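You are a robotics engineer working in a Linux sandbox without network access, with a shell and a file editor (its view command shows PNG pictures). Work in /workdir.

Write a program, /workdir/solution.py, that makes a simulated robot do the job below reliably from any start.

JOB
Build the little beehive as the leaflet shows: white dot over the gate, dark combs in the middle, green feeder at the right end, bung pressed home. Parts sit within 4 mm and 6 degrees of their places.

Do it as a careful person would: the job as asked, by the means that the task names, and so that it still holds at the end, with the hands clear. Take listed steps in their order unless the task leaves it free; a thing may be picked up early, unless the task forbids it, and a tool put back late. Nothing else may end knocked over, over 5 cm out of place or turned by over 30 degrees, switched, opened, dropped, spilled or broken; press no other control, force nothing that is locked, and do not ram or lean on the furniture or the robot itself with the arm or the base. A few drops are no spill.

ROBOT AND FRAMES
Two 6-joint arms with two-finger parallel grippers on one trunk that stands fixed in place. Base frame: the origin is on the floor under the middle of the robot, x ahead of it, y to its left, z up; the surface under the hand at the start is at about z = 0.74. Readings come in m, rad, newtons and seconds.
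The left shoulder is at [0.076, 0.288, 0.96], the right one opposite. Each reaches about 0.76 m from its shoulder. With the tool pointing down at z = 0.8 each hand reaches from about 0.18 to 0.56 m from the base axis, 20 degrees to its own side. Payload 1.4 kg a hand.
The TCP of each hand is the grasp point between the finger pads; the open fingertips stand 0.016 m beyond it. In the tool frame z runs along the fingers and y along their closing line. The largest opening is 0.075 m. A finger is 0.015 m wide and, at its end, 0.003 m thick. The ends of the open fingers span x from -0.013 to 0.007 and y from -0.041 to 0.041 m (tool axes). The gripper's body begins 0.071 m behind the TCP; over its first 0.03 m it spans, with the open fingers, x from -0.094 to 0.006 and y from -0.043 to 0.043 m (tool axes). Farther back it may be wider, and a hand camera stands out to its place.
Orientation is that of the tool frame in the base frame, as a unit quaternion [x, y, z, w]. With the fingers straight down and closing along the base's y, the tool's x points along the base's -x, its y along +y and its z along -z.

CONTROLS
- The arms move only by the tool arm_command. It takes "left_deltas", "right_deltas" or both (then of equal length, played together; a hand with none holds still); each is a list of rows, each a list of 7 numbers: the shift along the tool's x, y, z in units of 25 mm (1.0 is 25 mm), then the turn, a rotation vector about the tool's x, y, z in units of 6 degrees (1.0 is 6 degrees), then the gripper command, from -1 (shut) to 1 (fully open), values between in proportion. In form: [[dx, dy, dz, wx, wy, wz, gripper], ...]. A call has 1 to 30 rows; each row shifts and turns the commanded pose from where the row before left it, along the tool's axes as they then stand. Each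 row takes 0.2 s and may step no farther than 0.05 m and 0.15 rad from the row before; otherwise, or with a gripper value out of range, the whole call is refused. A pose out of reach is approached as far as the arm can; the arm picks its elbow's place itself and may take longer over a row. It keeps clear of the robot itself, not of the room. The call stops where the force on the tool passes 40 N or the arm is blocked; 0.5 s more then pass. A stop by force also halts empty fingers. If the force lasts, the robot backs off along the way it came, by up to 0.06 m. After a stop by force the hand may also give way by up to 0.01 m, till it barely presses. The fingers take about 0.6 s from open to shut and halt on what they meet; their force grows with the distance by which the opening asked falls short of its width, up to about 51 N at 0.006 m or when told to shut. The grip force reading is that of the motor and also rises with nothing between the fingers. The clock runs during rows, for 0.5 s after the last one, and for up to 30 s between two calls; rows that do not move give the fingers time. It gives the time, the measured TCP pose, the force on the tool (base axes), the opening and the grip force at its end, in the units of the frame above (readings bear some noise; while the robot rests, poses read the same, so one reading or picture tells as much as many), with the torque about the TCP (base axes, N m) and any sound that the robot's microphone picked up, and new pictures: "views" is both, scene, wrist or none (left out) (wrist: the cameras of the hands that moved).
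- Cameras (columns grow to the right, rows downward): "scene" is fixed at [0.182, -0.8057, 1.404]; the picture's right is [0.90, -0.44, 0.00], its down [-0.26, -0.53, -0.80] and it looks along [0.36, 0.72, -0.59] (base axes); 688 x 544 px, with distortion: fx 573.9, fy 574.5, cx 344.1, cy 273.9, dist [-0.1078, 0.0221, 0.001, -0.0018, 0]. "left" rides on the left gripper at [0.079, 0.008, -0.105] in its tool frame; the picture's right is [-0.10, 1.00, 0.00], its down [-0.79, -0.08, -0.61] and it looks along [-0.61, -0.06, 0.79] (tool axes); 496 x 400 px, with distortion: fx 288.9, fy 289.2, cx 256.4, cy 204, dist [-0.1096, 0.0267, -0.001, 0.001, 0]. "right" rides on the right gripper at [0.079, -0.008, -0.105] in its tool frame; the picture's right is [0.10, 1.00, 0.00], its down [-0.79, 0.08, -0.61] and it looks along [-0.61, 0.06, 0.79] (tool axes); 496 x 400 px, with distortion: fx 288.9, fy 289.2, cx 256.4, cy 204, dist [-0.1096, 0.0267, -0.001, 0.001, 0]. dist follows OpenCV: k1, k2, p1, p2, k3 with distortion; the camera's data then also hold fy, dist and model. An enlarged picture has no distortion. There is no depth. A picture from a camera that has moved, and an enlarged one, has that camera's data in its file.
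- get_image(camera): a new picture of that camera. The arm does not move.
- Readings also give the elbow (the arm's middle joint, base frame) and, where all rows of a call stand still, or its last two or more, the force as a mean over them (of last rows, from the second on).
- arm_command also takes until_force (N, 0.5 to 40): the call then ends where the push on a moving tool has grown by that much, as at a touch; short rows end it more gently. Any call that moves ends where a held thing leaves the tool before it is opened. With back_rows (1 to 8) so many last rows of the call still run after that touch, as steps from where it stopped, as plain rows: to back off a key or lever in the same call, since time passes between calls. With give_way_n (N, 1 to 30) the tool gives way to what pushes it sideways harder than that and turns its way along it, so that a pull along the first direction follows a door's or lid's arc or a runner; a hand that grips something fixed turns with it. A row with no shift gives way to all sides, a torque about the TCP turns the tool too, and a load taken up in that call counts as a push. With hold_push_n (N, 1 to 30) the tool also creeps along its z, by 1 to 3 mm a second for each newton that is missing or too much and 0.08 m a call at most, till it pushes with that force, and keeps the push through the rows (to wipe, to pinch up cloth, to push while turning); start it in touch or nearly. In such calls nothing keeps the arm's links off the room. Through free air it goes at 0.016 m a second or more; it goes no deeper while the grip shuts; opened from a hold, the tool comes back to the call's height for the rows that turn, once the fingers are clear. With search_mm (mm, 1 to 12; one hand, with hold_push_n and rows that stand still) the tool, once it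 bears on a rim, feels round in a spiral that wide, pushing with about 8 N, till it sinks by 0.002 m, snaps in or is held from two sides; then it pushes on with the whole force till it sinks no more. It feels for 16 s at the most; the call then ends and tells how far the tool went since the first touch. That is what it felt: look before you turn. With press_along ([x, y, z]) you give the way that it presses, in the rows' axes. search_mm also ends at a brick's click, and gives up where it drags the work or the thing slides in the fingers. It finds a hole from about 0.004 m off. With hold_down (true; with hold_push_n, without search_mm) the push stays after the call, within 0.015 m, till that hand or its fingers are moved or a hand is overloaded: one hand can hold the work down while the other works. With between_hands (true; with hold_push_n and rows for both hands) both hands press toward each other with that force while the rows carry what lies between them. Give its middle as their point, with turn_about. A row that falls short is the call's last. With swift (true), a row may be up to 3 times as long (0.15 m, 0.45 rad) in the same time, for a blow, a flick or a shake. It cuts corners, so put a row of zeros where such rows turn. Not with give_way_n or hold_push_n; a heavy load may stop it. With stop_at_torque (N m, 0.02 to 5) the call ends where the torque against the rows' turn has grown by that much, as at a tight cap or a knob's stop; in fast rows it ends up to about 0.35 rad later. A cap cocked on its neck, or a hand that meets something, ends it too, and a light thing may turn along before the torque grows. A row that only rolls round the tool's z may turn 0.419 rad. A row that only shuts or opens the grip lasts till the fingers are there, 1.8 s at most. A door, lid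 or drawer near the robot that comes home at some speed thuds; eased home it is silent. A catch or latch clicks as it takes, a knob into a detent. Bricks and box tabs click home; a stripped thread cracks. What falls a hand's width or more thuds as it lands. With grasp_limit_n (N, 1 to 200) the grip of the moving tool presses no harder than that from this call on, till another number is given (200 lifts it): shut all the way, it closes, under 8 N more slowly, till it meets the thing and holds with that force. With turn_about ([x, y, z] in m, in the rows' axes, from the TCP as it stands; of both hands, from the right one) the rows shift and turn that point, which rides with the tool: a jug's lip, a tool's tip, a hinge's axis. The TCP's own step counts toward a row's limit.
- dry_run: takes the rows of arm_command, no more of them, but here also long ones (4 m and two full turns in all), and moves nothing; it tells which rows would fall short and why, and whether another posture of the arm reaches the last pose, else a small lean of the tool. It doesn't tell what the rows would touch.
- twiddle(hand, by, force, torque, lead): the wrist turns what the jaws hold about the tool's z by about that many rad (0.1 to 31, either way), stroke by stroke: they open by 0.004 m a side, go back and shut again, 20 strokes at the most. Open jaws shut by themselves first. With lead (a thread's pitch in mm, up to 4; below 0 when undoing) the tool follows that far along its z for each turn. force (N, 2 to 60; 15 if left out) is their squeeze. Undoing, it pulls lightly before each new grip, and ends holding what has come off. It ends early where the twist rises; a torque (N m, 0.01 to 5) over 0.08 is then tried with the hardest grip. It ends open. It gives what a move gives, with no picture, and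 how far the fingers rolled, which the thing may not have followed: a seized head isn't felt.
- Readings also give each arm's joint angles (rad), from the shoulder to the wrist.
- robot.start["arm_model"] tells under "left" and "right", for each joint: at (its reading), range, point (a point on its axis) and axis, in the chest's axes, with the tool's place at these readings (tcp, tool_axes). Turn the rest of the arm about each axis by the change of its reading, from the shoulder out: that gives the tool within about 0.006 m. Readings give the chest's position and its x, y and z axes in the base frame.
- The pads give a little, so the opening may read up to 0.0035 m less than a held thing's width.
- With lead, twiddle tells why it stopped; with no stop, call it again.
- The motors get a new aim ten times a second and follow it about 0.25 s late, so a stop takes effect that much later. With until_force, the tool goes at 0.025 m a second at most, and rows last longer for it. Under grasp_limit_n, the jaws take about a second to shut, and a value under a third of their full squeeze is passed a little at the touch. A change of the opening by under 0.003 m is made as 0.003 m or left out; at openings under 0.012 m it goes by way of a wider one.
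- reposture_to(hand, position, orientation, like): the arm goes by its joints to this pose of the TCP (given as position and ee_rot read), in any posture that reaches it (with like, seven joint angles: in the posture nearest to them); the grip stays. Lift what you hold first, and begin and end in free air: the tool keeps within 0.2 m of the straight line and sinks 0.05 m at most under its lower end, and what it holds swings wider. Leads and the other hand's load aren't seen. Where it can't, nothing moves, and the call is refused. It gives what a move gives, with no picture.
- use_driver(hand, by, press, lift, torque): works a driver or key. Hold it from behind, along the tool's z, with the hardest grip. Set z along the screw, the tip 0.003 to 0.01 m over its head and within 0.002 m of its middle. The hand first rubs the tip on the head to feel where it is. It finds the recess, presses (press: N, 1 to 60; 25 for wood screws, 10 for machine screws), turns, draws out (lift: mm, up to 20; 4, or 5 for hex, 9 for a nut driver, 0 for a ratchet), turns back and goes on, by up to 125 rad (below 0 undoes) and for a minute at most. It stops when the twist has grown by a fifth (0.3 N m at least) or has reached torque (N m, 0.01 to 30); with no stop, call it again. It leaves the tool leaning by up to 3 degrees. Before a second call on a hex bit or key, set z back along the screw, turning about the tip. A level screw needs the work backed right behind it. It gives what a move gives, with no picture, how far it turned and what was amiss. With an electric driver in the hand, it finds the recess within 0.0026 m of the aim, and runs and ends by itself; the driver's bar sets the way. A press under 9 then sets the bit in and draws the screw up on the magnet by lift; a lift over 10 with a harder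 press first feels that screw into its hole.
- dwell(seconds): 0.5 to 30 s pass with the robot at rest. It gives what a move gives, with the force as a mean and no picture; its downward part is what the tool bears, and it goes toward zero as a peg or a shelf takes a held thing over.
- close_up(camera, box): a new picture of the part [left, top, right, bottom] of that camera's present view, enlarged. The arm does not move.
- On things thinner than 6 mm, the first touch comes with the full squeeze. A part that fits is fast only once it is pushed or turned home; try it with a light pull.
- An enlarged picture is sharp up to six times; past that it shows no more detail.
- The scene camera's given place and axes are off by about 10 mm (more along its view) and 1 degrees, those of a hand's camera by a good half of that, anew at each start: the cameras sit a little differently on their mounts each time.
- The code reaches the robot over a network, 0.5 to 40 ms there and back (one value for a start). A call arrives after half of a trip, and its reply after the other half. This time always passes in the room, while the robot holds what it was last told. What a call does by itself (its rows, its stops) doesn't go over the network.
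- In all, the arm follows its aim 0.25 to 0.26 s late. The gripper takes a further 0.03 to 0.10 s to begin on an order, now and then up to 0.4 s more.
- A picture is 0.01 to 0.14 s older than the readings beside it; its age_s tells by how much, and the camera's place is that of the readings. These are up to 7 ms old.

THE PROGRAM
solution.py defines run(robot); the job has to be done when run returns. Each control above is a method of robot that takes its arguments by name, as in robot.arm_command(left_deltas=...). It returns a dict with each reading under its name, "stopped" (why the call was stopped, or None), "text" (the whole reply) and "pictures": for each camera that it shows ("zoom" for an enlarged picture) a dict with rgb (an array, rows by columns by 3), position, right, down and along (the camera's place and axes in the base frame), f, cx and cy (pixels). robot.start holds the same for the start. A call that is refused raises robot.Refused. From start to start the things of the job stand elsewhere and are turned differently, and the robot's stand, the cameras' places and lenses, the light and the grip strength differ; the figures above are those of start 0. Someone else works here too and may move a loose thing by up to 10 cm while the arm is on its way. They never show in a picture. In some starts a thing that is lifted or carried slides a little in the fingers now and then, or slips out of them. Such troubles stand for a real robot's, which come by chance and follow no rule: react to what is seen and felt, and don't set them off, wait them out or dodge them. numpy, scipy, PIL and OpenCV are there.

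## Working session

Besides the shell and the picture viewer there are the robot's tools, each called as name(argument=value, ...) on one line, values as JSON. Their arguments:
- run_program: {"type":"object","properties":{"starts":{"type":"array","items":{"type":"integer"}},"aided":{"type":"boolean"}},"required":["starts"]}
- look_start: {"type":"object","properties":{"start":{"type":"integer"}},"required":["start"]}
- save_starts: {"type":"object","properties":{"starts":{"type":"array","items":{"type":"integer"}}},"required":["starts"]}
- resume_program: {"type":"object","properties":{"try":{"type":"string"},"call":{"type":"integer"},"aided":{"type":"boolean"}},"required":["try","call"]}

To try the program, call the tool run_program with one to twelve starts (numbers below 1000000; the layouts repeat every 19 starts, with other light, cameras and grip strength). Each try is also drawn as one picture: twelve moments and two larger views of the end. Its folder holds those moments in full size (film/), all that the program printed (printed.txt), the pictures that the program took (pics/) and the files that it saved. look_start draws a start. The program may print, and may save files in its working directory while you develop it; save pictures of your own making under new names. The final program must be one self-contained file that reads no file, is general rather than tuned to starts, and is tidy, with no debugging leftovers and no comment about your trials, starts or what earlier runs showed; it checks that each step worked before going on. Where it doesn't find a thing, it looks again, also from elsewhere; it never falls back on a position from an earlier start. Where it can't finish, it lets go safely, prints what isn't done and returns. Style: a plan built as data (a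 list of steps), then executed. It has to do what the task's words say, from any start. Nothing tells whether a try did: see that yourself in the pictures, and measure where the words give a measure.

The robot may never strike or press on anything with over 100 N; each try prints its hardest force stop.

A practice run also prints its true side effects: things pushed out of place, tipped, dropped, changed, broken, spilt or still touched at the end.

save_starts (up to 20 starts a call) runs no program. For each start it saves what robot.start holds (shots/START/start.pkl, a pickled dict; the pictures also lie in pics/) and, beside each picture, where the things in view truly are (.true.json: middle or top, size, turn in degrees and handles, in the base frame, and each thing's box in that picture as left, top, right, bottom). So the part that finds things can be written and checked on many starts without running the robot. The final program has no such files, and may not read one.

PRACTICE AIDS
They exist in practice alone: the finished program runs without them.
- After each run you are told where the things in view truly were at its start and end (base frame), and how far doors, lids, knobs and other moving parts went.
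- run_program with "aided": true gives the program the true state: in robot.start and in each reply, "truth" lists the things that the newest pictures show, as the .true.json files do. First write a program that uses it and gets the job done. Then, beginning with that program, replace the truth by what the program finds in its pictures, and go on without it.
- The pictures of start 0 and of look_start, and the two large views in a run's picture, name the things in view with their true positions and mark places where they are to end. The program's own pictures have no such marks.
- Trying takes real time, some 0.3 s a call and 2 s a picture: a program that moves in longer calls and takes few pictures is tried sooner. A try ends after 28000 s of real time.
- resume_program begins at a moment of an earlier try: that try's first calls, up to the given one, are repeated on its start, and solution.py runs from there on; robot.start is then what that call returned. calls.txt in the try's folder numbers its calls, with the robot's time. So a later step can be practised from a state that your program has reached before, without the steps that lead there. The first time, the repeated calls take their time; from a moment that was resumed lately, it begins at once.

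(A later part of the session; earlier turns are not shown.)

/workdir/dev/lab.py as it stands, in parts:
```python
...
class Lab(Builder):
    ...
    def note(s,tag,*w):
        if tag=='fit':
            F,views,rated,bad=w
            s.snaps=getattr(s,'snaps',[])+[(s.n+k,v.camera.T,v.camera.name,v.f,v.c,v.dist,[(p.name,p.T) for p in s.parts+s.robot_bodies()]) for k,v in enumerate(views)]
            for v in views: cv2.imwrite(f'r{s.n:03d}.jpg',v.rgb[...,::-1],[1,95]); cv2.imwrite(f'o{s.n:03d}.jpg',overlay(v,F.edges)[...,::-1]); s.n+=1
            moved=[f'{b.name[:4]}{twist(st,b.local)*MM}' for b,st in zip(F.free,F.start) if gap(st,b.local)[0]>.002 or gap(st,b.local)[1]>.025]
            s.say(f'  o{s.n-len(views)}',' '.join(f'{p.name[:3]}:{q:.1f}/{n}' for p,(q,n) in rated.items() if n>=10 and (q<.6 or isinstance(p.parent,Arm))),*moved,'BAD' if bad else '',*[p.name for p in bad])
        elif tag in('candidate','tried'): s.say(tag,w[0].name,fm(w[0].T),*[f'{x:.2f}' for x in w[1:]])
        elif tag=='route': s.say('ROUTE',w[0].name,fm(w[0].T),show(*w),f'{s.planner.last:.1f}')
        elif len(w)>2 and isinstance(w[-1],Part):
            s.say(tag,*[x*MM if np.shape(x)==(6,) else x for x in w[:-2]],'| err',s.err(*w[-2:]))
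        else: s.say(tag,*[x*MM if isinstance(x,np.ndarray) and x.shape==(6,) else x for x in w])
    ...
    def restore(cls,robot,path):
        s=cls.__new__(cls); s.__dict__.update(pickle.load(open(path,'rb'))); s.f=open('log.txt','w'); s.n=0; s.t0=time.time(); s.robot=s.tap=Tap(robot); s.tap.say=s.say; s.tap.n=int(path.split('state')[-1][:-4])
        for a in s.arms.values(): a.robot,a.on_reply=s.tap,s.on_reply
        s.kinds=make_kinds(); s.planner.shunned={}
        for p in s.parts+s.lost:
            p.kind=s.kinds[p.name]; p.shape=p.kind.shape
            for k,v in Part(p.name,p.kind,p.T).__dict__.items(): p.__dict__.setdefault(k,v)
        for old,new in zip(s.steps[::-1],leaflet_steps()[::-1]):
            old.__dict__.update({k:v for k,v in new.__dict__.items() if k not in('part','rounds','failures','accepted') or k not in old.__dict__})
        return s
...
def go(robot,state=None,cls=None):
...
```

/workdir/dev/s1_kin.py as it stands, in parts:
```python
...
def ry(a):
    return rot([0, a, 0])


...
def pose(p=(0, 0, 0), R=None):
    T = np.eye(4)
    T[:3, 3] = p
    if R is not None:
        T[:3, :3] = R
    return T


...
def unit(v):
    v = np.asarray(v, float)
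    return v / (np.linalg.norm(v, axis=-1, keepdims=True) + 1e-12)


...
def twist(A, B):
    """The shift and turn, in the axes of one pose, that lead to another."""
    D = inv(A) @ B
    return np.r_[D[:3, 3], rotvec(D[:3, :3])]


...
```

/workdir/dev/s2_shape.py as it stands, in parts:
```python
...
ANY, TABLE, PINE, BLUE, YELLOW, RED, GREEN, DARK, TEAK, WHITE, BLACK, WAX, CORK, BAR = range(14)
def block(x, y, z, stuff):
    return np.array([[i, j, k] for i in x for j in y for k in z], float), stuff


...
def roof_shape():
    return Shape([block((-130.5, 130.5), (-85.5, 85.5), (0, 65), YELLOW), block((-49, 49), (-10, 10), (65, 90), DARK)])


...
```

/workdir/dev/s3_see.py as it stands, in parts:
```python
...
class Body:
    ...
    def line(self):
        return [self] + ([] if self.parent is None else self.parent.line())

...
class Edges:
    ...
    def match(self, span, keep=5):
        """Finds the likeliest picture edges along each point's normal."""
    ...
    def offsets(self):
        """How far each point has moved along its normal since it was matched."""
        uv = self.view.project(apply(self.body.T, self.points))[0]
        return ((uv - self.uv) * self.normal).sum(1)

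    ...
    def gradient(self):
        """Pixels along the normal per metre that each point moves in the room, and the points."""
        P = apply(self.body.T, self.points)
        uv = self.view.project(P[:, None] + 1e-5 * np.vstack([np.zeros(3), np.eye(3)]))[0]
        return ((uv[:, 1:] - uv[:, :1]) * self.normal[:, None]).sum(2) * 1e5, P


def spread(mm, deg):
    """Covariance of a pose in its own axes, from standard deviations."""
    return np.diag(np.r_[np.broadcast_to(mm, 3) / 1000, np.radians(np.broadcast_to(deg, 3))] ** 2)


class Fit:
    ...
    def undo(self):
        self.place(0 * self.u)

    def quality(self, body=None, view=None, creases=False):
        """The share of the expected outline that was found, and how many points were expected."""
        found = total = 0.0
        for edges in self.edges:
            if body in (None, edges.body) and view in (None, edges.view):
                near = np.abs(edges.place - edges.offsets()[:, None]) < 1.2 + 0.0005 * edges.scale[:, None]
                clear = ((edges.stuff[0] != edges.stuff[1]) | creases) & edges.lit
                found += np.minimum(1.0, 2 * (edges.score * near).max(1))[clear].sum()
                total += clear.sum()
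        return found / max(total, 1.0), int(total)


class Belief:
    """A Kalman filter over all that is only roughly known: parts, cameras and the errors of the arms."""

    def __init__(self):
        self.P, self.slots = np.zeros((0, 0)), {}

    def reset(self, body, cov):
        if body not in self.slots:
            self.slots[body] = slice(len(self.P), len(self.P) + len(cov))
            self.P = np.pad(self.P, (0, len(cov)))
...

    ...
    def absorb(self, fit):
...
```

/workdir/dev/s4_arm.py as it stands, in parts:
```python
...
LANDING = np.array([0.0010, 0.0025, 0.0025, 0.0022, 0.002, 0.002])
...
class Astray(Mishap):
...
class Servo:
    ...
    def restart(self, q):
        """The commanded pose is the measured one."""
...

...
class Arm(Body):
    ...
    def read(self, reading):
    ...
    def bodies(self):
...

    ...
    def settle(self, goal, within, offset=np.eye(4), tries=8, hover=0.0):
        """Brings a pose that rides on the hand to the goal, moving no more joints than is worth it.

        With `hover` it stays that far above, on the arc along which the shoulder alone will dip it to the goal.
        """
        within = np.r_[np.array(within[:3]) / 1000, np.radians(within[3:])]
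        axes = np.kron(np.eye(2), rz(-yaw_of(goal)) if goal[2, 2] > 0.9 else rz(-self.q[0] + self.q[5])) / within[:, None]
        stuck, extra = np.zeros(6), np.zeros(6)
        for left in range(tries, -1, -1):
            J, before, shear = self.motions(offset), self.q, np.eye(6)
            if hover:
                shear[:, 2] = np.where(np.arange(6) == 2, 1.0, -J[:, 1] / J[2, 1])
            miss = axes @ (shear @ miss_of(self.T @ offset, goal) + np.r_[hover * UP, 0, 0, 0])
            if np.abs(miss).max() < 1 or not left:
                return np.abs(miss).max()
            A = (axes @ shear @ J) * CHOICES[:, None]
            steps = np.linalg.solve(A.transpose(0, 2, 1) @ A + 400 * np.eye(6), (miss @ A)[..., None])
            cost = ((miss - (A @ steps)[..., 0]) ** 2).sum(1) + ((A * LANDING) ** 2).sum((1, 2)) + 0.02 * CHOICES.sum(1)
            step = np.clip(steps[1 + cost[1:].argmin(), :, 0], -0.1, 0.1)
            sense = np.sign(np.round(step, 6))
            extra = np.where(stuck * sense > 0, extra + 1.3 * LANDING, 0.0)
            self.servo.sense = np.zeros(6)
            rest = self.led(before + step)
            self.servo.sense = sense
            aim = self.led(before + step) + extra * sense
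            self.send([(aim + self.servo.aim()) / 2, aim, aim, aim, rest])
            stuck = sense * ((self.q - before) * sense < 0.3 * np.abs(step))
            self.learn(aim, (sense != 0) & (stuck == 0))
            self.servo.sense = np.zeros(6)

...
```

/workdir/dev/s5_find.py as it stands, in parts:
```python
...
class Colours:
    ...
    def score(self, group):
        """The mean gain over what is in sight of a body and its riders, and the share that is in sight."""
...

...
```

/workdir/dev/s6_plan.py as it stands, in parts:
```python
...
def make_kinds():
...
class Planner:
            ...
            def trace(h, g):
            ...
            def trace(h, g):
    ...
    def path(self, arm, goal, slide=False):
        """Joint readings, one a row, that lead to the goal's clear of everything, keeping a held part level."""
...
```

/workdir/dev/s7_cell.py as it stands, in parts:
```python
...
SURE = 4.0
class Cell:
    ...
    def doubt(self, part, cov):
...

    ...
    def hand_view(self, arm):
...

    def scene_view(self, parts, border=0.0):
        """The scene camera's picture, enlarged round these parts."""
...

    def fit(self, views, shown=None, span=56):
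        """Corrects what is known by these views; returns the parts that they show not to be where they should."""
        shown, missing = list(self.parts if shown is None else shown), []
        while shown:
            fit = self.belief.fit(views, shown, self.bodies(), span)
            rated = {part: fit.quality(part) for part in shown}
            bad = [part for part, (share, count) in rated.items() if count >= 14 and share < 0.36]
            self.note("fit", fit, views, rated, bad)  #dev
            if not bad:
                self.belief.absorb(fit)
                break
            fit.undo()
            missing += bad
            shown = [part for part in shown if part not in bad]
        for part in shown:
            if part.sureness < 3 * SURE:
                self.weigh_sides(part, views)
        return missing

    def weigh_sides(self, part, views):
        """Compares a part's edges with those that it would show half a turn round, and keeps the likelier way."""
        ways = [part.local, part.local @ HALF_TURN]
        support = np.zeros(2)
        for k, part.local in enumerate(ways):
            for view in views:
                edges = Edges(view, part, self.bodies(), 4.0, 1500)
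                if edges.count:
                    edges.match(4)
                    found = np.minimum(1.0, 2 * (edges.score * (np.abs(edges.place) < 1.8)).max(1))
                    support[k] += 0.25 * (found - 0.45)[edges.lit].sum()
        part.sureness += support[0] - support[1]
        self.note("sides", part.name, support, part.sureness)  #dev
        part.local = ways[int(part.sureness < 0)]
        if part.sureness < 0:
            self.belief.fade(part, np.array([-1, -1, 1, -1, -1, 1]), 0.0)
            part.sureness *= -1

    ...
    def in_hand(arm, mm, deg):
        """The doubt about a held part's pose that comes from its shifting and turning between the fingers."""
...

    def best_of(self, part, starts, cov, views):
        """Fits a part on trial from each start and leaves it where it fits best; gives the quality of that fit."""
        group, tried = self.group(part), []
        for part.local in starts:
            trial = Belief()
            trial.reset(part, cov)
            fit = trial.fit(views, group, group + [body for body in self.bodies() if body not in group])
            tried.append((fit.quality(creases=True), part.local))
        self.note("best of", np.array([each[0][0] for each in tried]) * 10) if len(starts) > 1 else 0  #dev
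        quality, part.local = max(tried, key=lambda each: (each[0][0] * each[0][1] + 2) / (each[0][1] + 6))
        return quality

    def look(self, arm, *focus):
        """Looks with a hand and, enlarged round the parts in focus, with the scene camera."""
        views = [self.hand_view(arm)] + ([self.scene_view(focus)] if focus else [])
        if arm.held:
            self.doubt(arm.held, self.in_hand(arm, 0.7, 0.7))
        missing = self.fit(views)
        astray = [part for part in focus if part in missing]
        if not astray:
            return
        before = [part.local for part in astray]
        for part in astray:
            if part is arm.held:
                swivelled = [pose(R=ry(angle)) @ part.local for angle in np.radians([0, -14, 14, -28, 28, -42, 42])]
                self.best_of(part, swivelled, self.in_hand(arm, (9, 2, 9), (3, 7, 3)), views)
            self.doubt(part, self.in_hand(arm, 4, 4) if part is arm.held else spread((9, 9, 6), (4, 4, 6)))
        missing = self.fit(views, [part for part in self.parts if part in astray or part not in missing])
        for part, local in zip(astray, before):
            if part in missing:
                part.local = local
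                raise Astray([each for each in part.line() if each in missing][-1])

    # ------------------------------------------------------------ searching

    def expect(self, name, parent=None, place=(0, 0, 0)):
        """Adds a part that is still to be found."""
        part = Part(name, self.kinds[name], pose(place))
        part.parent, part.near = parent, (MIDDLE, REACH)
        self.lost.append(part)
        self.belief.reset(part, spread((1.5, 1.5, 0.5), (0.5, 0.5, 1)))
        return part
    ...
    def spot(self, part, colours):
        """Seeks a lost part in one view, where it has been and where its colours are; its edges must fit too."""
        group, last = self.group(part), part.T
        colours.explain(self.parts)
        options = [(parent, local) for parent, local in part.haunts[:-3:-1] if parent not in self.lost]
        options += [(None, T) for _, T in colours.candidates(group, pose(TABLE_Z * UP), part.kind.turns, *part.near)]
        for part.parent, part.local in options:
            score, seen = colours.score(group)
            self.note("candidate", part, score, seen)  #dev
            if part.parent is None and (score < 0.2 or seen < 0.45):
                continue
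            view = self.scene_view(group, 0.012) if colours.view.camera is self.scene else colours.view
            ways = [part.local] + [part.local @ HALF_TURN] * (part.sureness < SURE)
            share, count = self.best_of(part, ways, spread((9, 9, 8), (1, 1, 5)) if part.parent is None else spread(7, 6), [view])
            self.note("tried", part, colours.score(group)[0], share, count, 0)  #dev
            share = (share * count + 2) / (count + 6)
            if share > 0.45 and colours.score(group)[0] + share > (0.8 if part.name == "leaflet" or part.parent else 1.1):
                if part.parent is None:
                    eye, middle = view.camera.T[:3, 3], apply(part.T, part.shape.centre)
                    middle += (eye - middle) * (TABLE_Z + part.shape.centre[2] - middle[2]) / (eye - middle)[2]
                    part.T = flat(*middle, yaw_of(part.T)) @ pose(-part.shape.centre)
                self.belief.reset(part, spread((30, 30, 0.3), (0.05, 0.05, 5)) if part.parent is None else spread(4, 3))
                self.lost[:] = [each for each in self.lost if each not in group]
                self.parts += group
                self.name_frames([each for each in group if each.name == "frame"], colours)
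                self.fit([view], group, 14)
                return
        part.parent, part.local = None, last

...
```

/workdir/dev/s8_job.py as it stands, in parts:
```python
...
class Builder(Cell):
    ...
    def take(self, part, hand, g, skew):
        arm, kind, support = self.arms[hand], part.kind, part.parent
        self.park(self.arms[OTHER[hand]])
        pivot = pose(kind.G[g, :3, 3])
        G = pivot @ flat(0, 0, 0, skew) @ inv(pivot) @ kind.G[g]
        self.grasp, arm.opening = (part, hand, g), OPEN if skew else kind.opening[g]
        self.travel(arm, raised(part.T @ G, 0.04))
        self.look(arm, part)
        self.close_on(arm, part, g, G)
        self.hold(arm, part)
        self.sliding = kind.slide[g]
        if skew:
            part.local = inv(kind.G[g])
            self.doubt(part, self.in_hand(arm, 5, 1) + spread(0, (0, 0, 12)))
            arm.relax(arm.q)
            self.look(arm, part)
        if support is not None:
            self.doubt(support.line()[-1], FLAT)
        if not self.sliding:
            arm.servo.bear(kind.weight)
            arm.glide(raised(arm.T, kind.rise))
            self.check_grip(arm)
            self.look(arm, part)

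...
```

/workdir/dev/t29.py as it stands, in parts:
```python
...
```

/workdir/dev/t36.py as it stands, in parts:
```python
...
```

```bash
cd /workdir/dev; python3 t36.py 016_start42 392 426 | cut -c1-150 | head -30; echo;  python3 t36.py 019 501 518 016_start42 501| cut -c1-150;python3 t36.py 019 568 575 016_start42 501| cut -c1-150
```

```text
393 r 30 p [ 469.8 -170.8  907.2] q [ 361  175 2101   86  209  250] lead [  5   6 -30  -1 -10  -7] rest [-10 -15   2 -10 -13  -9] F [3.8 2.8 0.5] 0.03
394 r 7 p [ 440.6 -209.6  895.4] q [ 293   51 2306  -14  202  230] lead [ -3 -14   6 -19  13 -10] rest [ -3 -14   6 -19  13 -10] F [ 3.   1.3 -0.3] 0.
397 r 6 p [ 443.4 -213.7  857.3] q [ 283  157 2375 -190  206  229] lead [ -4  19  11 -27  16   1] rest [ -4  19  11 -27  16   1] F [0.8 0.3 2.1] 0.031
398 r 5 p [ 443.6 -212.1  857.4] q [ 286  159 2374 -194  206  229] lead [ 5 19 -4  0  1 19] rest [ 0  4 -4  0  1  6] F [-0.3 -0.6  1.3] 0.0312  
399 r 3 p [ 443.7 -212.1  857.6] q [ 286  157 2374 -194  206  229] lead [ 0  6 -4  0  1  6] rest [ 0  6 -4  0  1  6] F [-0.4  0.7  0.2] 0.0171  
400 r 12 p [ 442.6 -214.   965.6] q [ 283  -59 2115  281  202  227] lead [ -5  -9 -32   4  -3  -6] rest [ -5  -9 -32   4  -3  -6] F [ 0.  -0.6 -3.7] 0
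403 r 30 p [ 527.9   38.8 1009.8] q [ 635  637 1052  609   49   84] lead [-11  -7  13  -5 -11 -12] rest [ -2  23 -31  10 -12 -13] F [-5.9 -4.5 -3.2] 0
404 r 9 p [528.4  98.8 996.5] q [719 862 716 726  78 112] lead [ -2  30 -45  12  16  15] rest [ -2  30 -45  12  16  15] F [-5.6 -6.5 -3.1] 0.0171  
407 r 5 p [527.6  97.3 974.1] q [719 819 887 595  85 124] lead [ -2 -31  -8 -21  12  12] rest [ -2 -31  -8 -21  12  12] F [6.4 6.1 2.7] 0.0171  
410 r 5 p [529.5  98.4 978.2] q [717 819 880 590  84 122] lead [ -4  -2 -31  -5 -13   4] rest [ -4  -3 -17  -5   0   4] F [-1.5 -0.8 -1.6] 0.0171  
411 r 5 p [528.3  96.8 976.2] q [716 819 883 597  80 122] lead [ -4  -3 -20   3 -12   3] rest [ -4  -3 -20 -12   1   3] F [-3.1 -2.5 -2.1] 0.0171  
412 r 6 p [528.7  96.7 960.2] q [716 843 888 592  80 122] lead [ -5  22 -22  -5   1   3] rest [ -5  22 -22  -5   1   3] F [-4.  -2.5 -0.6] 0.0171  
413 r 9 p [526.6  98.2 901. ] q [ 721  829 1161  307   84  124] lead [ -1  22 -20  -7  10  -2] rest [ -1  22 -20  -7  10  -2] F [0.9 0.9 0.8] 0.0171  
416 r 5 p [529.1  99.6 904.1] q [ 719  829 1161  291   80  112] lead [ -3  -3 -14 -18 -12  -8] rest [ -3  -3 -14  -4   1   5] F [-0.7 -0.2 -1. ] 0.017
417 r 5 p [528.2  97.9 902.5] q [ 717  829 1162  302   80  113] lead [ -2  -4 -15   3 -15  17] rest [ -2  -4 -15 -12  -2   5] F [ 0.7  0.6 -1.6] 0.017
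418 r 5 p [529.2  99.8 904. ] q [ 719  829 1162  291   80  113] lead [  2  -4 -15 -16   0   5] rest [ -3  -4 -15  -2   0   4] F [-1.   0.3 -1. ] 0.017
419 r 5 p [528.7  99.6 903.6] q [ 719  829 1162  295   80  113] lead [ -3  -4 -15  10 -16   4] rest [ -3  -4 -15  -4  -2   4] F [ 1.  -0.6 -0.5] 0.017
420 r 5 p [528.8  99.1 903.5] q [ 719  829 1162  295   80  113] lead [ -3  -3 -15  12   0   5] rest [ -3  -3 -15  -2   0   5] F [ 0.4  0.  -0.5] 0.017
421 r 5 p [527.1  98.5 901.9] q [ 719  829 1162  304   80  113] lead [  3  -4 -15   5   1   4] rest [ -2  -4 -15 -12   1   4] F [ 0.6  0.9 -0.3] 0.017
422 r 5 p [528.8  99.8 903.5] q [ 719  829 1162  293   80  113] lead [ -2  -3 -15 -16   1   5] rest [ -2  -3 -15  -2   1   5] F [ 0.8  0.6 -1. ] 0.017
423 r 5 p [527.6  98.7 902.3] q [ 719  829 1161  300   80  113] lead [ -3  -3 -14   7   0   4] rest [ -3  -3 -14  -7   0   4] F [ 1.2  2.  -0.5] 0.017
424 r 6 p [526.   98.2 888.9] q [ 721  850 1164  298   80  115] lead [ -5  27 -17  -3   0   2] rest [ -5  27 -17  -3   0   2] F [-1.4 -1.1  0.4] 0.017
425 r 4 p [526.5  99.8 882.7] q [ 723  852 1196  250   84  113] lead [ -1  26  -6 -15  13  -5] rest [ -1  26  -6 -15  13  -5] F [ 0.3 -0.3  0.7] 0.017
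426 r 5 p [526.   99.7 880.6] q [ 723  853 1199  248   80  115] lead [-4 42  2 49 -5  1] rest [-4 42  2 49 -5  1] F [-0.1  0.3  4.6] 0.0171  

502 l 6 p [588.7  32.4 935.8] q [-384  909  810  773  433  508] lead [  4  27 -22  21  19  22] rest [  4  27 -22  21  19  22] F [-6.9  2.5 -1.8] 0.0  
505 l 5 p [587.2  32.2 931.6] q [-386  904  834  759  433  522] lead [  1   4  15 -18   4  11] rest [ 1  5  2 -6  4 -2] F [ 2.3 -0.7  1.6] 0.0  
506 l 5 p [588.5  32.2 928.1] q [-386  904  850  740  426  522] lead [ -1  -1  10 -12  -8   1] rest [-1 -1 -3  1  6  1] F [ 1.9 -1.1  0.2] 0.0  
507 l 6 p [588.9  31.7 922.8] q [-387  916  843  742  428  522] lead [-1 37  4 -1  3  1] rest [-1 37  4 -1  3  1] F [-7.6  3.8  0.8] 0.0  
508 l 19 p [589.1  31.2 921.9] q [-386  929  824  754  435  522] lead [ -2  42  36  19 -17   2] rest [ -2  24  23 -13  -4   1] F [-3.7  1.4  2.5] 0.0 
509 l 3 p [589.4  30.9 923. ] q [-386  927  824  752  435  522] lead [ -2 -11  15  -9  -3   1] rest [ -2 -11  15  -9  -3   1] F [1.1 0.  0.6] 0.0  
510 l 6 p [593.1  29.3 975.8] q [-386 1004  476  997  435  522] lead [  1  34 -12  28   7   4] rest [  1  34 -12  28   7   4] F [-2.2  0.2 -0.2] 0.0  
513 l 30 p [ 447.8  247.6 1016.8] q [-101  234 1433 1045   49 -115] lead [-9  0 -4 -4 11 -2] rest [  9 -17   6  18  12  -3] F [ 3.5 -0.8  0.2] 0.0  
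514 l 22 p [ 273.8  357.7 1011.6] q [ 264 -112 1794 1358    0   -2] lead [ -7 -12  15 -11 -10  17] rest [ -7 -12  15 -11 -10  17] F [2.9 2.3 2.4] 0.0 
515 r 30 p [ 484.4 -484.3  935.1] q [-286  449 1525  661  440  351] lead [-25  13 -23  16  14   4] rest [ -7  36 -45   6  25  13] F [-5.4  0.8 -0.5] 0
516 r 30 p [ 698.6 -296.5  867.8] q [ 169 1098  897  328  820  642] lead [-14  53 -78  26  19  18] rest [-14  53 -78  26  19  18] F [-5.6 -2.   0.6] 0
569 l 30 p [ 384.    93.7 1022.5] q [-379  141 1592  942  585  585] lead [ 12   9 -16   6  -2  -4] rest [ -8  19 -25  -3  17  20] F [-3.4  1.7 -3. ] 0
570 l 14 p [ 352.7  -30.  1034.9] q [-614  291 1450  883  848  942] lead [ -3  17 -22  19  24  20] rest [ -3  17 -22  19  24  20] F [-3.9  1.8 -2.4] 0
573 l 5 p [ 353.   -27.8 1035. ] q [-607  290 1450  890  854  951] lead [  5 -26  -5  17   0  12] rest [ 0 -8 -5  5  0  0] F [-1.3 -0.3 -1.4] 0.046  
574 l 6 p [352.7 -27.6 998.7] q [-613  288 1592  752  841  963] lead [-2  3 11 -8 -9  9] rest [-2  3 11 -8 -9  9] F [ 0.5 -1.   1. ] 0.046  
575 l 3 p [353.5 -27.7 998.3] q [-611  288 1593  749  841  963] lead [-4  3 10 -5 -9  9] rest [-4  3 10 -5 -9  9] F [ 1.3 -1.3  3.4] 0.0217  
```

```bash
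cd /workdir/dev; python3 - <<'EOF'
s=open('s3_see.py').read()
a=s.index("    def quality(self"); b=s.index("class Belief")
s=s[:a]+'''    def quality(self, body=None, creases=False):
        """The share of the expected outline that was found, and how many points were expected.

        Then the same share for just those edges that tell of the direction in which it is least.
        """
        found, expected = np.zeros((2, 3, 3))
        for edges in self.edges:
            if body in (None, edges.body):
                near = np.abs(edges.place - edges.offsets()[:, None]) < 1.2 + 0.0005 * edges.scale[:, None]
                across = unit(edges.gradient()[0]) * (((edges.stuff[0] != edges.stuff[1]) | creases) & edges.lit)[:, None]
                found += across.T * np.minimum(1.0, 2 * (edges.score * near).max(1)) @ across
                expected += across.T @ across
        least = np.linalg.eigvals(np.linalg.solve(expected + 4 * np.eye(3), found + 4 * np.eye(3))).real.min()
        return np.trace(found) / max(np.trace(expected), 1.0), round(np.trace(expected)), least


'''+s[b:]
open('s3_see.py','w').write(s)

s=open('s7_cell.py').read()
a=s.index("    def fit(self, views"); b=s.index("    def weigh_sides")
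s=s[:a]+'''    def fit(self, views, shown=None, span=56):
        """Corrects what is known by these views; tells how well each part fits, leaving out those that do not."""
        shown = list(self.parts if shown is None else shown)
        while shown:
            fit = self.belief.fit(views, shown, self.bodies(), span)
            rated = {part: fit.quality(part) for part in shown}
            bad = [part for part, (share, count, _) in rated.items() if count >= 14 and share < 0.36]
            self.note("fit", fit, views, rated, bad)  #dev
            if not bad:
                self.belief.absorb(fit)
                break
            fit.undo()
            shown = [part for part in shown if part not in bad]
        for part in shown:
            if part.sureness < 3 * SURE:
                self.weigh_sides(part, views)
        return {part: rated[part][2] for part in shown}

'''+s[b:]
a=s.index("    def best_of(self"); b=s.index("    # ------------------------------------------------------------ searching")
s=s[:a]+'''    def best_of(self, part, starts, cov, views):
        """Fits a part on trial from each start and leaves it where it fits best; tells how well that is."""
        group, tried = self.group(part), []
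        for part.local in starts:
            trial = Belief()
            trial.reset(part, cov)
            fit = trial.fit(views, group, group + [body for body in self.bodies() if body not in group])
            share, count, _ = fit.quality(creases=True)
            tried.append(((share * count + 2) / (count + 6), part.local))
        self.note("best of", part.name, np.array([each[0] for each in tried]) * 10, twist(starts[0], part.local))  #dev
        share, part.local = max(tried, key=lambda each: each[0])
        return share

    def slack(self, part):
        """How far a part may have shifted unnoticed."""
        if isinstance(part.parent, Arm):
            return self.in_hand(part.parent, (10, 2, 10), (3, 7, 3))
        return spread((12, 12, 0.3), (0.05, 0.05, 6)) if part.parent is None else spread((9, 9, 6), (4, 4, 6))

    def has_shifted(self, part, views, swivels=(0,)):
        """Moves a part to where it fits clearly better, if there is such a place near by."""
        start = part.local
        before = self.best_of(part, [start], 1e-3 * self.slack(part), views)
        starts = [pose(R=ry(math.radians(angle))) @ start for angle in swivels]
        if self.best_of(part, starts, self.slack(part), views) > before + 0.08:
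            return True
        part.local = start
        return False

    def look(self, arm, *focus):
        """Looks with a hand and, enlarged round the parts in focus, with the scene camera."""
        views = [self.hand_view(arm)] + ([self.scene_view(focus)] if focus else [])
        if arm.held:
            self.doubt(arm.held, self.in_hand(arm, 0.7, 0.7))
        fitting, before = self.fit(views), {part: part.local for part in focus}
        astray = [part for part in focus if part not in fitting or fitting[part] < 0.45 and self.has_shifted(part, views)]
        if not astray:
            return
        for part in astray:
            if part is arm.held and part not in fitting:
                self.has_shifted(part, views, (0, -14, 14, -28, 28, -42, 42))
            self.doubt(part, self.slack(part) * (0.1 if part in fitting or part is arm.held else 1.0))
        fitting = self.fit(views, [part for part in self.parts if part in astray or part in fitting])
        for part in astray:
            if part not in fitting:
                part.local = before[part]
                raise Astray([each for each in part.line() if each in self.parts and each not in fitting][-1])

'''+s[b:]
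s=s.replace('''            share, count = self.best_of(part, ways,''','''            share = self.best_of(part, ways,''')
s=s.replace('''colours.score(group)[0], share, count, 0)  #dev
            share = (share * count + 2) / (count + 6)
''','''colours.score(group)[0], share)  #dev
''')
open('s7_cell.py','w').write(s)

s=open('s8_job.py').read()
s=s.replace("self.doubt(part, self.in_hand(arm, 5, 1) + spread(0, (0, 0, 12)))","self.doubt(part, spread((14, 1, 2), (0, 0, 8)))")
open('s8_job.py','w').write(s)
s=open('s2_shape.py').read()
s=s.replace("block((-49, 49), (-10, 10), (65, 90), DARK)","block((-49, 49), (-10.5, 10.5), (65, 90), DARK)")
open('s2_shape.py','w').write(s)
s=open('s4_arm.py').read()
s=s.replace("extra + 1.3 * LANDING","1.5 * extra + 1.3 * LANDING")
open('s4_arm.py','w').write(s)
s=open('lab.py').read()
s=s.replace("""f'{p.name[:3]}:{q:.1f}/{n}' for p,(q,n) in rated.items() if n>=10 and (q<.6 or isinstance(p.parent,Arm))""","""f'{p.name[:3]}:{q:.1f}/{n}/{l:.1f}' for p,(q,n,l) in rated.items() if n>=10 and (l<.45 or isinstance(p.parent,Arm))""")
s=s.replace("        s.kinds=make_kinds();","        for a in s.arms.values(): a.servo.restart(a.q)\n        s.kinds=make_kinds();")
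open('lab.py','w').write(s)
EOF
grep -n "quality(" *.py | grep "^s[0-9]"; cat > ../solution.py <<'EOF'
import sys; sys.path.insert(0,'/workdir/dev')
from lab import *
def run(robot): go(robot)
EOF
export OMP_NUM_THREADS=1 OPENBLAS_NUM_THREADS=1; timeout 300 python3 t29.py "[25]" | tail -5
```

```text
s3_see.py:307:    def quality(self, body=None, creases=False):
s7_cell.py:88:            rated = {part: fit.quality(part) for part in shown}
s7_cell.py:132:            share, count, _ = fit.quality(creases=True)
25  box 2,0[8] roo 2,0 rac 2,-0 com 2,-0 fou 2,-0 fou 2,-0 fee 2,-0 com 2,-0 fou 2,-0 flo 1,-0[88] cro 1,0 gat 1,-0 gat 1,-0 bun 1,-9 16s
```

run_program(starts=[46,44,55,51], aided=true)

```text
start 46: the program ran to its end; ended at 430 s after 218 calls; force stops 0; side effects: hv comb1 is still touched; picture: runs/020_start46/film.png
truly, at the start (base frame, m): hive floor middle [0.664, 0.054, 0.758], turned -88.0 degrees; entrance gate middle [0.48, 0.104, 0.765], turned -88.0 degrees; hive box middle [0.737, 0.383, 0.795], turned 59.0 degrees; foundation frame middle [0.526, -0.189, 0.797], turned -93.0 degrees; foundation frame middle [0.52, -0.312, 0.797], turned -93.0 degrees; comb frame middle [0.524, -0.23, 0.797], turned -93.0 degrees; comb frame middle [0.516, -0.394, 0.797], turned -93.0 degrees; foundation frame middle [0.518, -0.353, 0.797], turned -93.0 degrees; frame feeder middle [0.522, -0.271, 0.797], turned -93.0 degrees; crown board middle [0.528, 0.34, 0.752], turned -90.0 degrees; hive roof middle [0.785, -0.306, 0.785], turned 175.0 degrees; cork bung middle [0.478, -0.085, 0.755], turned 69.0 degrees; gate block middle [0.48, 0.104, 0.748], turned -88.0 degrees; frame rack middle [0.521, -0.292, 0.789], turned -93.0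 degrees
truly, at the end (base frame, m): hive floor middle [0.619, -0.027, 0.758], turned -45.0 degrees; entrance gate middle [0.572, -0.076, 0.778], turned 135.0 degrees; hive box middle [0.658, 0.013, 0.846], turned -48.0 degrees; foundation frame middle [0.526, -0.189, 0.797], turned -93.0 degrees; foundation frame middle [0.52, -0.312, 0.797], turned -93.0 degrees; comb frame middle [0.524, -0.23, 0.797], turned -93.0 degrees; comb frame middle [0.669, 0.049, 0.896], turned -45.0 degrees; foundation frame middle [0.518, -0.353, 0.797], turned -93.0 degrees; frame feeder middle [0.522, -0.271, 0.797], turned -93.0 degrees; crown board middle [0.528, 0.34, 0.752], turned -90.0 degrees; hive roof middle [0.785, -0.306, 0.785], turned 175.0 degrees; cork bung middle [0.478, -0.085, 0.755], turned 69.0 degrees; gate block middle [0.48, 0.104, 0.748], turned -88.0 degrees; leaflet middle [0.987, 0.028, 0.873], turned -93.0 degrees; frame rack middle [0.521, -0.292, 0.789], turned -93.0 degrees
Not done: box, comb, comb, foundation, foundation, foundation, feeder, crown board, bung, roof

start 44: the program ran to its end; ended at 1021 s after 573 calls; force stops 0; side effects: none; picture: runs/020_start44/film.png
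truly, at the start (base frame, m): hive floor middle [0.616, 0.04, 0.758], turned -83.0 degrees; entrance gate middle [0.446, 0.116, 0.765], turned -87.0 degrees; hive box middle [0.707, 0.456, 0.795], turned 13.0 degrees; foundation frame middle [0.403, -0.16, 0.797], turned -90.0 degrees; foundation frame middle [0.403, -0.283, 0.797], turned -90.0 degrees; comb frame middle [0.403, -0.201, 0.797], turned -90.0 degrees; comb frame middle [0.403, -0.365, 0.797], turned -90.0 degrees; foundation frame middle [0.403, -0.324, 0.797], turned -90.0 degrees; frame feeder middle [0.403, -0.242, 0.797], turned -90.0 degrees; crown board middle [0.462, 0.406, 0.752], turned -82.0 degrees; hive roof middle [0.6, -0.27, 0.785], turned -79.0 degrees; cork bung middle [0.42, -0.024, 0.755], turned -63.0 degrees; frame rack middle [0.403, -0.262, 0.789], turned -90.0 degrees; gate block middle [0.446, 0.116, 0.748], turned -87.0 degrees
truly, at the end (base frame, m): hive floor middle [0.603, 0.012, 0.758], turned -79.0 degrees; entrance gate middle [0.537, -0.001, 0.778], turned -80.0 degrees; hive box middle [0.62, 0.015, 0.813], turned -80.0 degrees; hive roof middle [0.62, 0.013, 0.901], turned 100.0 degrees; gate block middle [0.444, 0.116, 0.748], turned -87.0 degrees
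The beehive is built.

start 55: the program ran to its end; ended at 1084 s after 615 calls; force stops 0; side effects: none; picture: runs/020_start55/film.png
truly, at the start (base frame, m): hive floor middle [0.674, 0.001, 0.758], turned 85.0 degrees; entrance gate middle [0.486, 0.107, 0.765], turned -54.0 degrees; hive box middle [0.708, 0.371, 0.795], turned 11.0 degrees; foundation frame middle [0.463, -0.211, 0.797], turned -87.0 degrees; foundation frame middle [0.469, -0.334, 0.797], turned -87.0 degrees; comb frame middle [0.465, -0.252, 0.797], turned -87.0 degrees; comb frame middle [0.473, -0.416, 0.797], turned -87.0 degrees; foundation frame middle [0.471, -0.375, 0.797], turned -87.0 degrees; frame feeder middle [0.467, -0.293, 0.797], turned -87.0 degrees; crown board middle [0.463, 0.312, 0.752], turned -91.0 degrees; hive roof middle [0.701, -0.337, 0.785], turned -100.0 degrees; cork bung middle [0.432, 0.002, 0.755], turned -114.0 degrees; gate block middle [0.486, 0.107, 0.748], turned -54.0 degrees; frame rack middle [0.468, -0.313, 0.789], turned -87.0 degrees
truly, at the end (base frame, m): hive floor middle [0.62, -0.043, 0.758], turned -71.0 degrees; entrance gate middle [0.557, -0.065, 0.778], turned -71.0 degrees; hive box middle [0.636, -0.037, 0.813], turned -72.0 degrees; hive roof middle [0.637, -0.039, 0.901], turned -72.0 degrees; frame rack middle [0.469, -0.313, 0.789], turned -87.0 degrees; gate block middle [0.487, 0.108, 0.748], turned -54.0 degrees
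The beehive is built.

start 51: the program ran to its end; ended at 1484 s after 832 calls; force stops 0; side effects: none; picture: runs/020_start51/film.png
truly, at the start (base frame, m): hive floor middle [0.6, -0.007, 0.758], turned -16.0 degrees; entrance gate middle [0.392, 0.012, 0.765], turned -62.0 degrees; hive box middle [0.714, 0.358, 0.795], turned -103.0 degrees; foundation frame middle [0.434, -0.235, 0.797], turned -94.0 degrees; foundation frame middle [0.424, -0.358, 0.797], turned -94.0 degrees; comb frame middle [0.431, -0.276, 0.797], turned -94.0 degrees; comb frame middle [0.418, -0.44, 0.797], turned -94.0 degrees; foundation frame middle [0.421, -0.399, 0.797], turned -94.0 degrees; frame feeder middle [0.427, -0.317, 0.797], turned -94.0 degrees; crown board middle [0.46, 0.356, 0.752], turned -122.0 degrees; hive roof middle [0.711, -0.42, 0.785], turned -124.0 degrees; cork bung middle [0.372, -0.096, 0.755], turned -130.0 degrees; gate block middle [0.392, 0.012, 0.748], turned -62.0 degrees; frame rack middle [0.426, -0.338, 0.789], turned -94.0 degrees
truly, at the end (base frame, m): hive floor middle [0.551, -0.066, 0.758], turned -98.0 degrees; entrance gate middle [0.484, -0.058, 0.778], turned -98.0 degrees; hive box middle [0.568, -0.069, 0.813], turned -98.0 degrees; foundation frame middle [0.561, -0.119, 0.817], turned -98.0 degrees; foundation frame middle [0.575, -0.017, 0.817], turned -98.0 degrees; comb frame middle [0.565, -0.086, 0.817], turned -98.0 degrees; comb frame middle [0.57, -0.052, 0.817], turned -98.0 degrees; frame feeder middle [0.556, -0.152, 0.817], turned -98.0 degrees; crown board middle [0.58, -0.063, 0.88], turned -98.0 degrees; hive roof middle [0.711, -0.42, 0.785], turned -124.0 degrees; cork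 bung middle [0.372, -0.096, 0.755], turned -130.0 degrees; frame rack middle [0.428, -0.337, 0.789], turned -94.0 degrees; gate block middle [0.392, 0.012, 0.748], turned -62.0 degrees
Not done: box, crown board, bung, roof
```

```bash
cd /workdir; cat > dev/sm.sh <<'EOF'
#!/bin/bash
# summary of the runs with this prefix
for d in /workdir/runs/$1*; do echo "== $(basename $d)"; grep -a "FOUND\|ROUTE\|MISHAP\|END\|Error\|heard\| left \|Traceback" $d/log.txt | python3 -c "
import sys,re
o=''
for l in sys.stdin:
    l=l.rstrip(); m=re.match(r'\[(\d+) (\d+)s \d+\] (.*)',l)
    if not m: o+='\n'+l; continue
    t=m.group(3)
    if t.startswith('left'): o+='  L'+re.sub(r'\s+',' ',t[4:]).replace('[ ','[').replace(' | err','')
    elif t.startswith('ROUTE'): o+='\n'+m.group(1)+' '+re.sub(r'>\([^)]*\) [\d.]+$','',t[6:])
    elif t.startswith('REPLY'): o+=' '+t[6:60]
    else: o+='\n'+m.group(1)+' '+t[:$2]
print(o)"; done
EOF
chmod +x dev/sm.sh; dev/sm.sh 020 130
```

```text
== 020_start44

27 FOUND  box 3,0[10] roo 2,0 rac 1,0 com 1,0 fou 2,0 fou 2,-0 fee 2,-0 com 1,-0 fou 2,0 flo 3,0[72] cro 3,0 gat 2,0 gat 3,-0 bun 2,1
27 floor (615,42,740,-83) l25[-34 -68]
48 gate (446,117,746,93) l35[0 0]  L [-0.2 -0.5 -0.2 0.3 0.1 -0. ] [-0.4 -1. -0.6] t0
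79 box (708,457,740,13) l45[-34 -66]  L [0.2 0.5 -0.3 0. -0. -0.1] [-0.1 0.4 -0.7] t0
109 comb (404,-366,749,90) r54[0 0]  L [0.3 0.5 -0.6 -0.3 -0. -0.1] [0.2 0.1 0.2] t0
153 comb (406,-202,749,90) r54[0 0]  L [0.2 0.4 -0.8 -0.4 -0.2 -0.4] [-0.3 -0.3 0. ] t0
195 foundation (407,-324,748,90) r62[0 0]  L [-0.2 0. -0.2 -0.2 -0.1 -0.3] [-0.4 -0.6 0.6] t0
231 foundation (408,-284,749,91) r54[ 0 14]  L [0. -0.1 -0.3 -0. 0.4 -0.2] [0.4 -0.4 0.5] t0
265 foundation (408,-160,749,91) r45[ 0 14]  L [0.2 -0.2 0.3 0.2 -0.2 -0.2] [-0.2 -1.1 1.1] t0
297 feeder (410,-243,749,90) r45[ 0 14]  L [0.1 -0.4 -0. 0.2 -0. -0.2] [0.2 -0.6 1. ] t0
329 crown board (464,405,740,98) l45[5 4]
336 MISHAP the crown board is not where it was
341 crown board (405,441,740,98) l45[5 4]  L [-2. -2.4 0.4 -0. -0. -0.1] [0.4 -0.2 0.4] t0
366 crown board (627,12,868,101) l45[5 4]  L [-1.2 -0.1 0. -0. 0. -0.6] [-0.9 -0.4 0. ] t0
393 bung (424,-25,740,-2) l45[-6 -2]  L [0.2 0.1 0.1 -0.3 -0.3 -0.1] [-0. -0.2 -0.4] t0 {'heard': 'snap'}
435 roof (606,-271,739,101) r45[32  0]~15=(350,-60,920,-100)l70[-32   0]  L [2.8 -0.4 -0.7 0.1 -0.1 -0.2] [-0.1 0.2 -0.7] t0
495 roof (625,11,855,-80) l70[-32   0]  L [2.9 -1.3 -0.6 0. -0.1 -0.1] [0.2 0.2 -0.6] t0
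527 roof (624,11,855,-80) l70[-32   0]  L [2.7 -1.3 -0.1 -0.1 -0.1 -0.5] [0.8 -1. -0.1] t0
573 END []
== 020_start46

27 FOUND  box 1,-0[16] roo 3,0 rac 2,0 com 3,-0 fou 3,0 fou 3,0 fee 3,0 com 3,0 fou 3,0 flo 2,-0[99] cro 1,-0 gat 2,-0 gat 2,-0 bun 2
27 floor (664,52,740,-88) l35[-34 -68]>(647,77,740,-74)l35[-34 -68]
48 floor (652,77,740,-74) l35[-34 -68]
66 gate (483,103,746,92) r35[0 0]  L [0.1 -0.1 -0.2 0.2 -0.1 -0. ] [-0.7 -0.3 -0.7] t0
120 box (741,382,740,59) l62[-34  66]  L [0.5 0.3 -0.7 -0. 0.1 -0.1] [0.4 0.5 -1. ] t0
149 comb (518,-396,749,87) r45[ 0 14]
218 MISHAP out of reach
218 comb (692,53,843,136) NONE 1.2
218 MISHAP the comb is out of reach
218 comb (692,53,843,136) NONE 1.2
218 MISHAP the comb is out of reach
218 comb (692,53,843,136) NONE 1.2
218 MISHAP the comb is out of reach
218 comb (692,53,843,136) NONE 1.2
218 MISHAP the comb is out of reach
218 comb (692,53,843,136) NONE 1.2
218 MISHAP the comb is out of reach
218 comb (692,53,843,136) NONE 1.2
218 MISHAP the comb is out of reach
218 comb (692,53,843,136) NONE 1.2
218 MISHAP the comb is out of reach
218 comb (692,53,843,136) NONE 1.2
218 MISHAP the comb is out of reach
218 comb (692,53,843,136) NONE 1.2
218 MISHAP the comb is out of reach
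218 comb (692,53,843,136) NONE 1.2
218 MISHAP the comb is out of reach
218 comb (692,53,843,136) NONE 1.2
218 MISHAP the comb is out of reach
218 END ['box', 'comb', 'comb', 'foundation', 'foundation', 'foundation', 'feeder', 'crown board', 'bung', 'roof']
== 020_start51

28 FOUND  box 9,-0[10] roo 7,-1 rac 5,-1 com 5,-1 fou 5,-1 fou 5,-1 fee 5,-1 com 5,-1 fou 5,-1 flo 6,-0[84] cro 6,-0 gat 5,-1 gat 5,-
28 floor (604,-12,740,-16) l35[-34 -68]
41 MISHAP the fingers did not get to the floor
42 floor (604,-12,740,-16) r25[-34 -68]
65 gate (396,9,746,117) r12[0 0]
122 MISHAP the gate does not go in
123 gate (487,-62,817,82)   L [0. 0.3 -0.6 0.4 -0.3 -0.1] [-0.7 -0.5 -1. ] t0
157 box (723,355,739,-103) l62[-111    0]
173 MISHAP stopped in row 8 (left hand): the arm was blocked; the commanded pose is now the measured one
173 box (705,359,761,-103)   L [1. -0. 0.2 0.1 0. -0.1] [0.4 -0.2 -0.1] t0
191 comb (421,-442,749,85) r35[ 0 14]  L [0. 0.6 -1.4 -0. -0. 0.1] [-1. 0.8 -0.6] t0
285 comb (435,-279,749,86) r35[0 0]  L [0.1 0.4 -1.3 -0.1 -0.1 0.1] [-0.3 0.3 -0.5] t0
330 foundation (426,-402,749,85) r54[0 0]  L [0.2 0.7 -0.1 -0.1 -0.3 -0.2] [-0.1 0.3 0.8] t0
397 foundation (431,-361,749,86) r45[0 0]
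480 MISHAP the foundation is not where it was
491 foundation (584,-19,767,83) r45[ 0 14]
541 MISHAP the foundation is not where it was
552 foundation (583,-18,767,82) r45[0 0]  L [0.3 0.4 -0.2 -0.1 0.3 -0. ] [-0.2 0.9 0.6] t0
586 foundation (440,-237,749,86) r35[0 0]  L [0.2 0.8 0.1 0. -0. -0.1] [0.1 0.2 0.9] t0
624 feeder (436,-319,749,85) r25[0 0]  L [0.5 0.3 -0.4 -0.1 0.1 -0.2] [-0.4 -0.1 0.6] t0
658 crown board (468,356,739,58) l45[3 6]  L [1. -6. 0.9 -1.3 -0.8 0.9] [2.6 -1.1 0.7] t0
712 box (573,-73,763,-98) r25[  0 -66]
726 MISHAP the fingers did not get to the box
727 box (573,-73,762,-98) r25[ 34 -66]
736 MISHAP the fingers did not get to the box
737 box (573,-73,762,-98) r25[-34 -66]
747 MISHAP the fingers did not get to the box
748 box (573,-73,762,-98) r35[  0 -66]
757 MISHAP the fingers did not get to the box
758 box (573,-72,762,-98) r12[ 34 -66]
767 MISHAP the fingers did not get to the box
768 box (573,-72,762,-98) r45[ 34 -66]
777 MISHAP the fingers did not get to the box
778 box (573,-72,761,-98) l45[-34 -66]
791 MISHAP the fingers did not get to the box
792 box (573,-72,761,-98) r35[-34 -66]
805 MISHAP the fingers did not get to the box
806 box (573,-72,761,-98) r45[  0 -66]
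815 MISHAP the fingers did not get to the box
816 box (573,-72,761,-98) l62[-34 -66]
829 MISHAP the fingers did not get to the box
832 END ['box', 'crown board', 'bung', 'roof']
== 020_start55

25 FOUND  box 1,0[4] roo 4,0 rac 4,-0 com 5,-0 fou 5,-0 fou 5,-0 fee 5,-0 com 4,-0 fou 4,-0 flo 2,-1[89] cro 2,-0 gat 2,-0 gat 2,-0 b
25 floor (672,2,740,84) r35s[-70  97]>(659,-44,740,14)r35s[-125  -15]
40 floor (664,-37,740,17) l35s[-70  97]>(653,-32,740,-13)r45[-34 -68]
60 floor (664,-24,740,-10) r54[-34 -68]
83 gate (483,108,745,126) l45[0 0]  L [-0.4 -0.5 -0.5 0.4 -0.3 0.2] [-0.5 -0.6 -1. ] t0
113 box (707,371,740,11) l45[-34 -66]
125 MISHAP stopped in row 10 (left hand): the held thing left the tool; the commanded pose is now the measured one
130 box (704,268,740,5) l62[-34 -66]
138 MISHAP stopped in row 7 (left hand): the held thing left the tool; the commanded pose is now the measured one
143 box (698,270,740,6) l35[-68 -66]  L [-0.1 0.2 -0.2 0.1 0. -0.2] [0.6 0.3 -0.5] t0
170 comb (467,-415,748,93) r45[ 0 14]  L [0.8 0.2 -0.5 -0.1 -0.2 0. ] [-0.8 -0.4 0.3] t0
218 comb (459,-252,749,93) r45[ 0 14]  L [0.2 0.7 -0.2 -0.5 -0.1 -0.5] [0.2 -0.7 0.6] t0
277 foundation (465,-375,749,93) r54[0 0]  L [-0.1 0.6 -0.3 -0.1 -0.1 -0.2] [-0.4 0. 0.6] t0
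350 foundation (464,-333,749,93) r54[0 0]  L [-0. 0.2 -0.5 -0. -0.2 -0.2] [-0.2 0. 0.4] t0
393 foundation (458,-210,750,93) r45[ 0 14]  L [0.3 -0.2 0.1 0.2 0.1 0.2] [0.7 -0.9 0.9] t0
427 feeder (463,-292,749,93) r45[ 0 14]  L [0.1 -0.2 -0.1 0.1 -0.3 -0.2] [0.4 -1. 0.9] t0
464 crown board (460,313,740,89) l54[4 7]  L [-1. -0.2 0.1 -0. -0. 0.1] [-0.2 -0.4 0.1] t0
491 bung (428,2,740,6) r45[ 3 -6]  L [-0.2 0. 0.2 0. -0. 0.1] [0.2 -0. -0.3] t0 {'heard': 'snap'}
537 roof (698,-337,739,80) r70[-32   0]~-28=(350,-60,920,80)l70[32  0]
547 MISHAP the fingers did not get to the roof
549 roof (698,-337,739,80) r54[-16   0]~-40=(350,-60,920,80)l70[32  0]  L [-1.7 -0.8 -0.8 0.2 0.2 -0.4] [-0.4 0.3 -0.8] t0
615 END []
```

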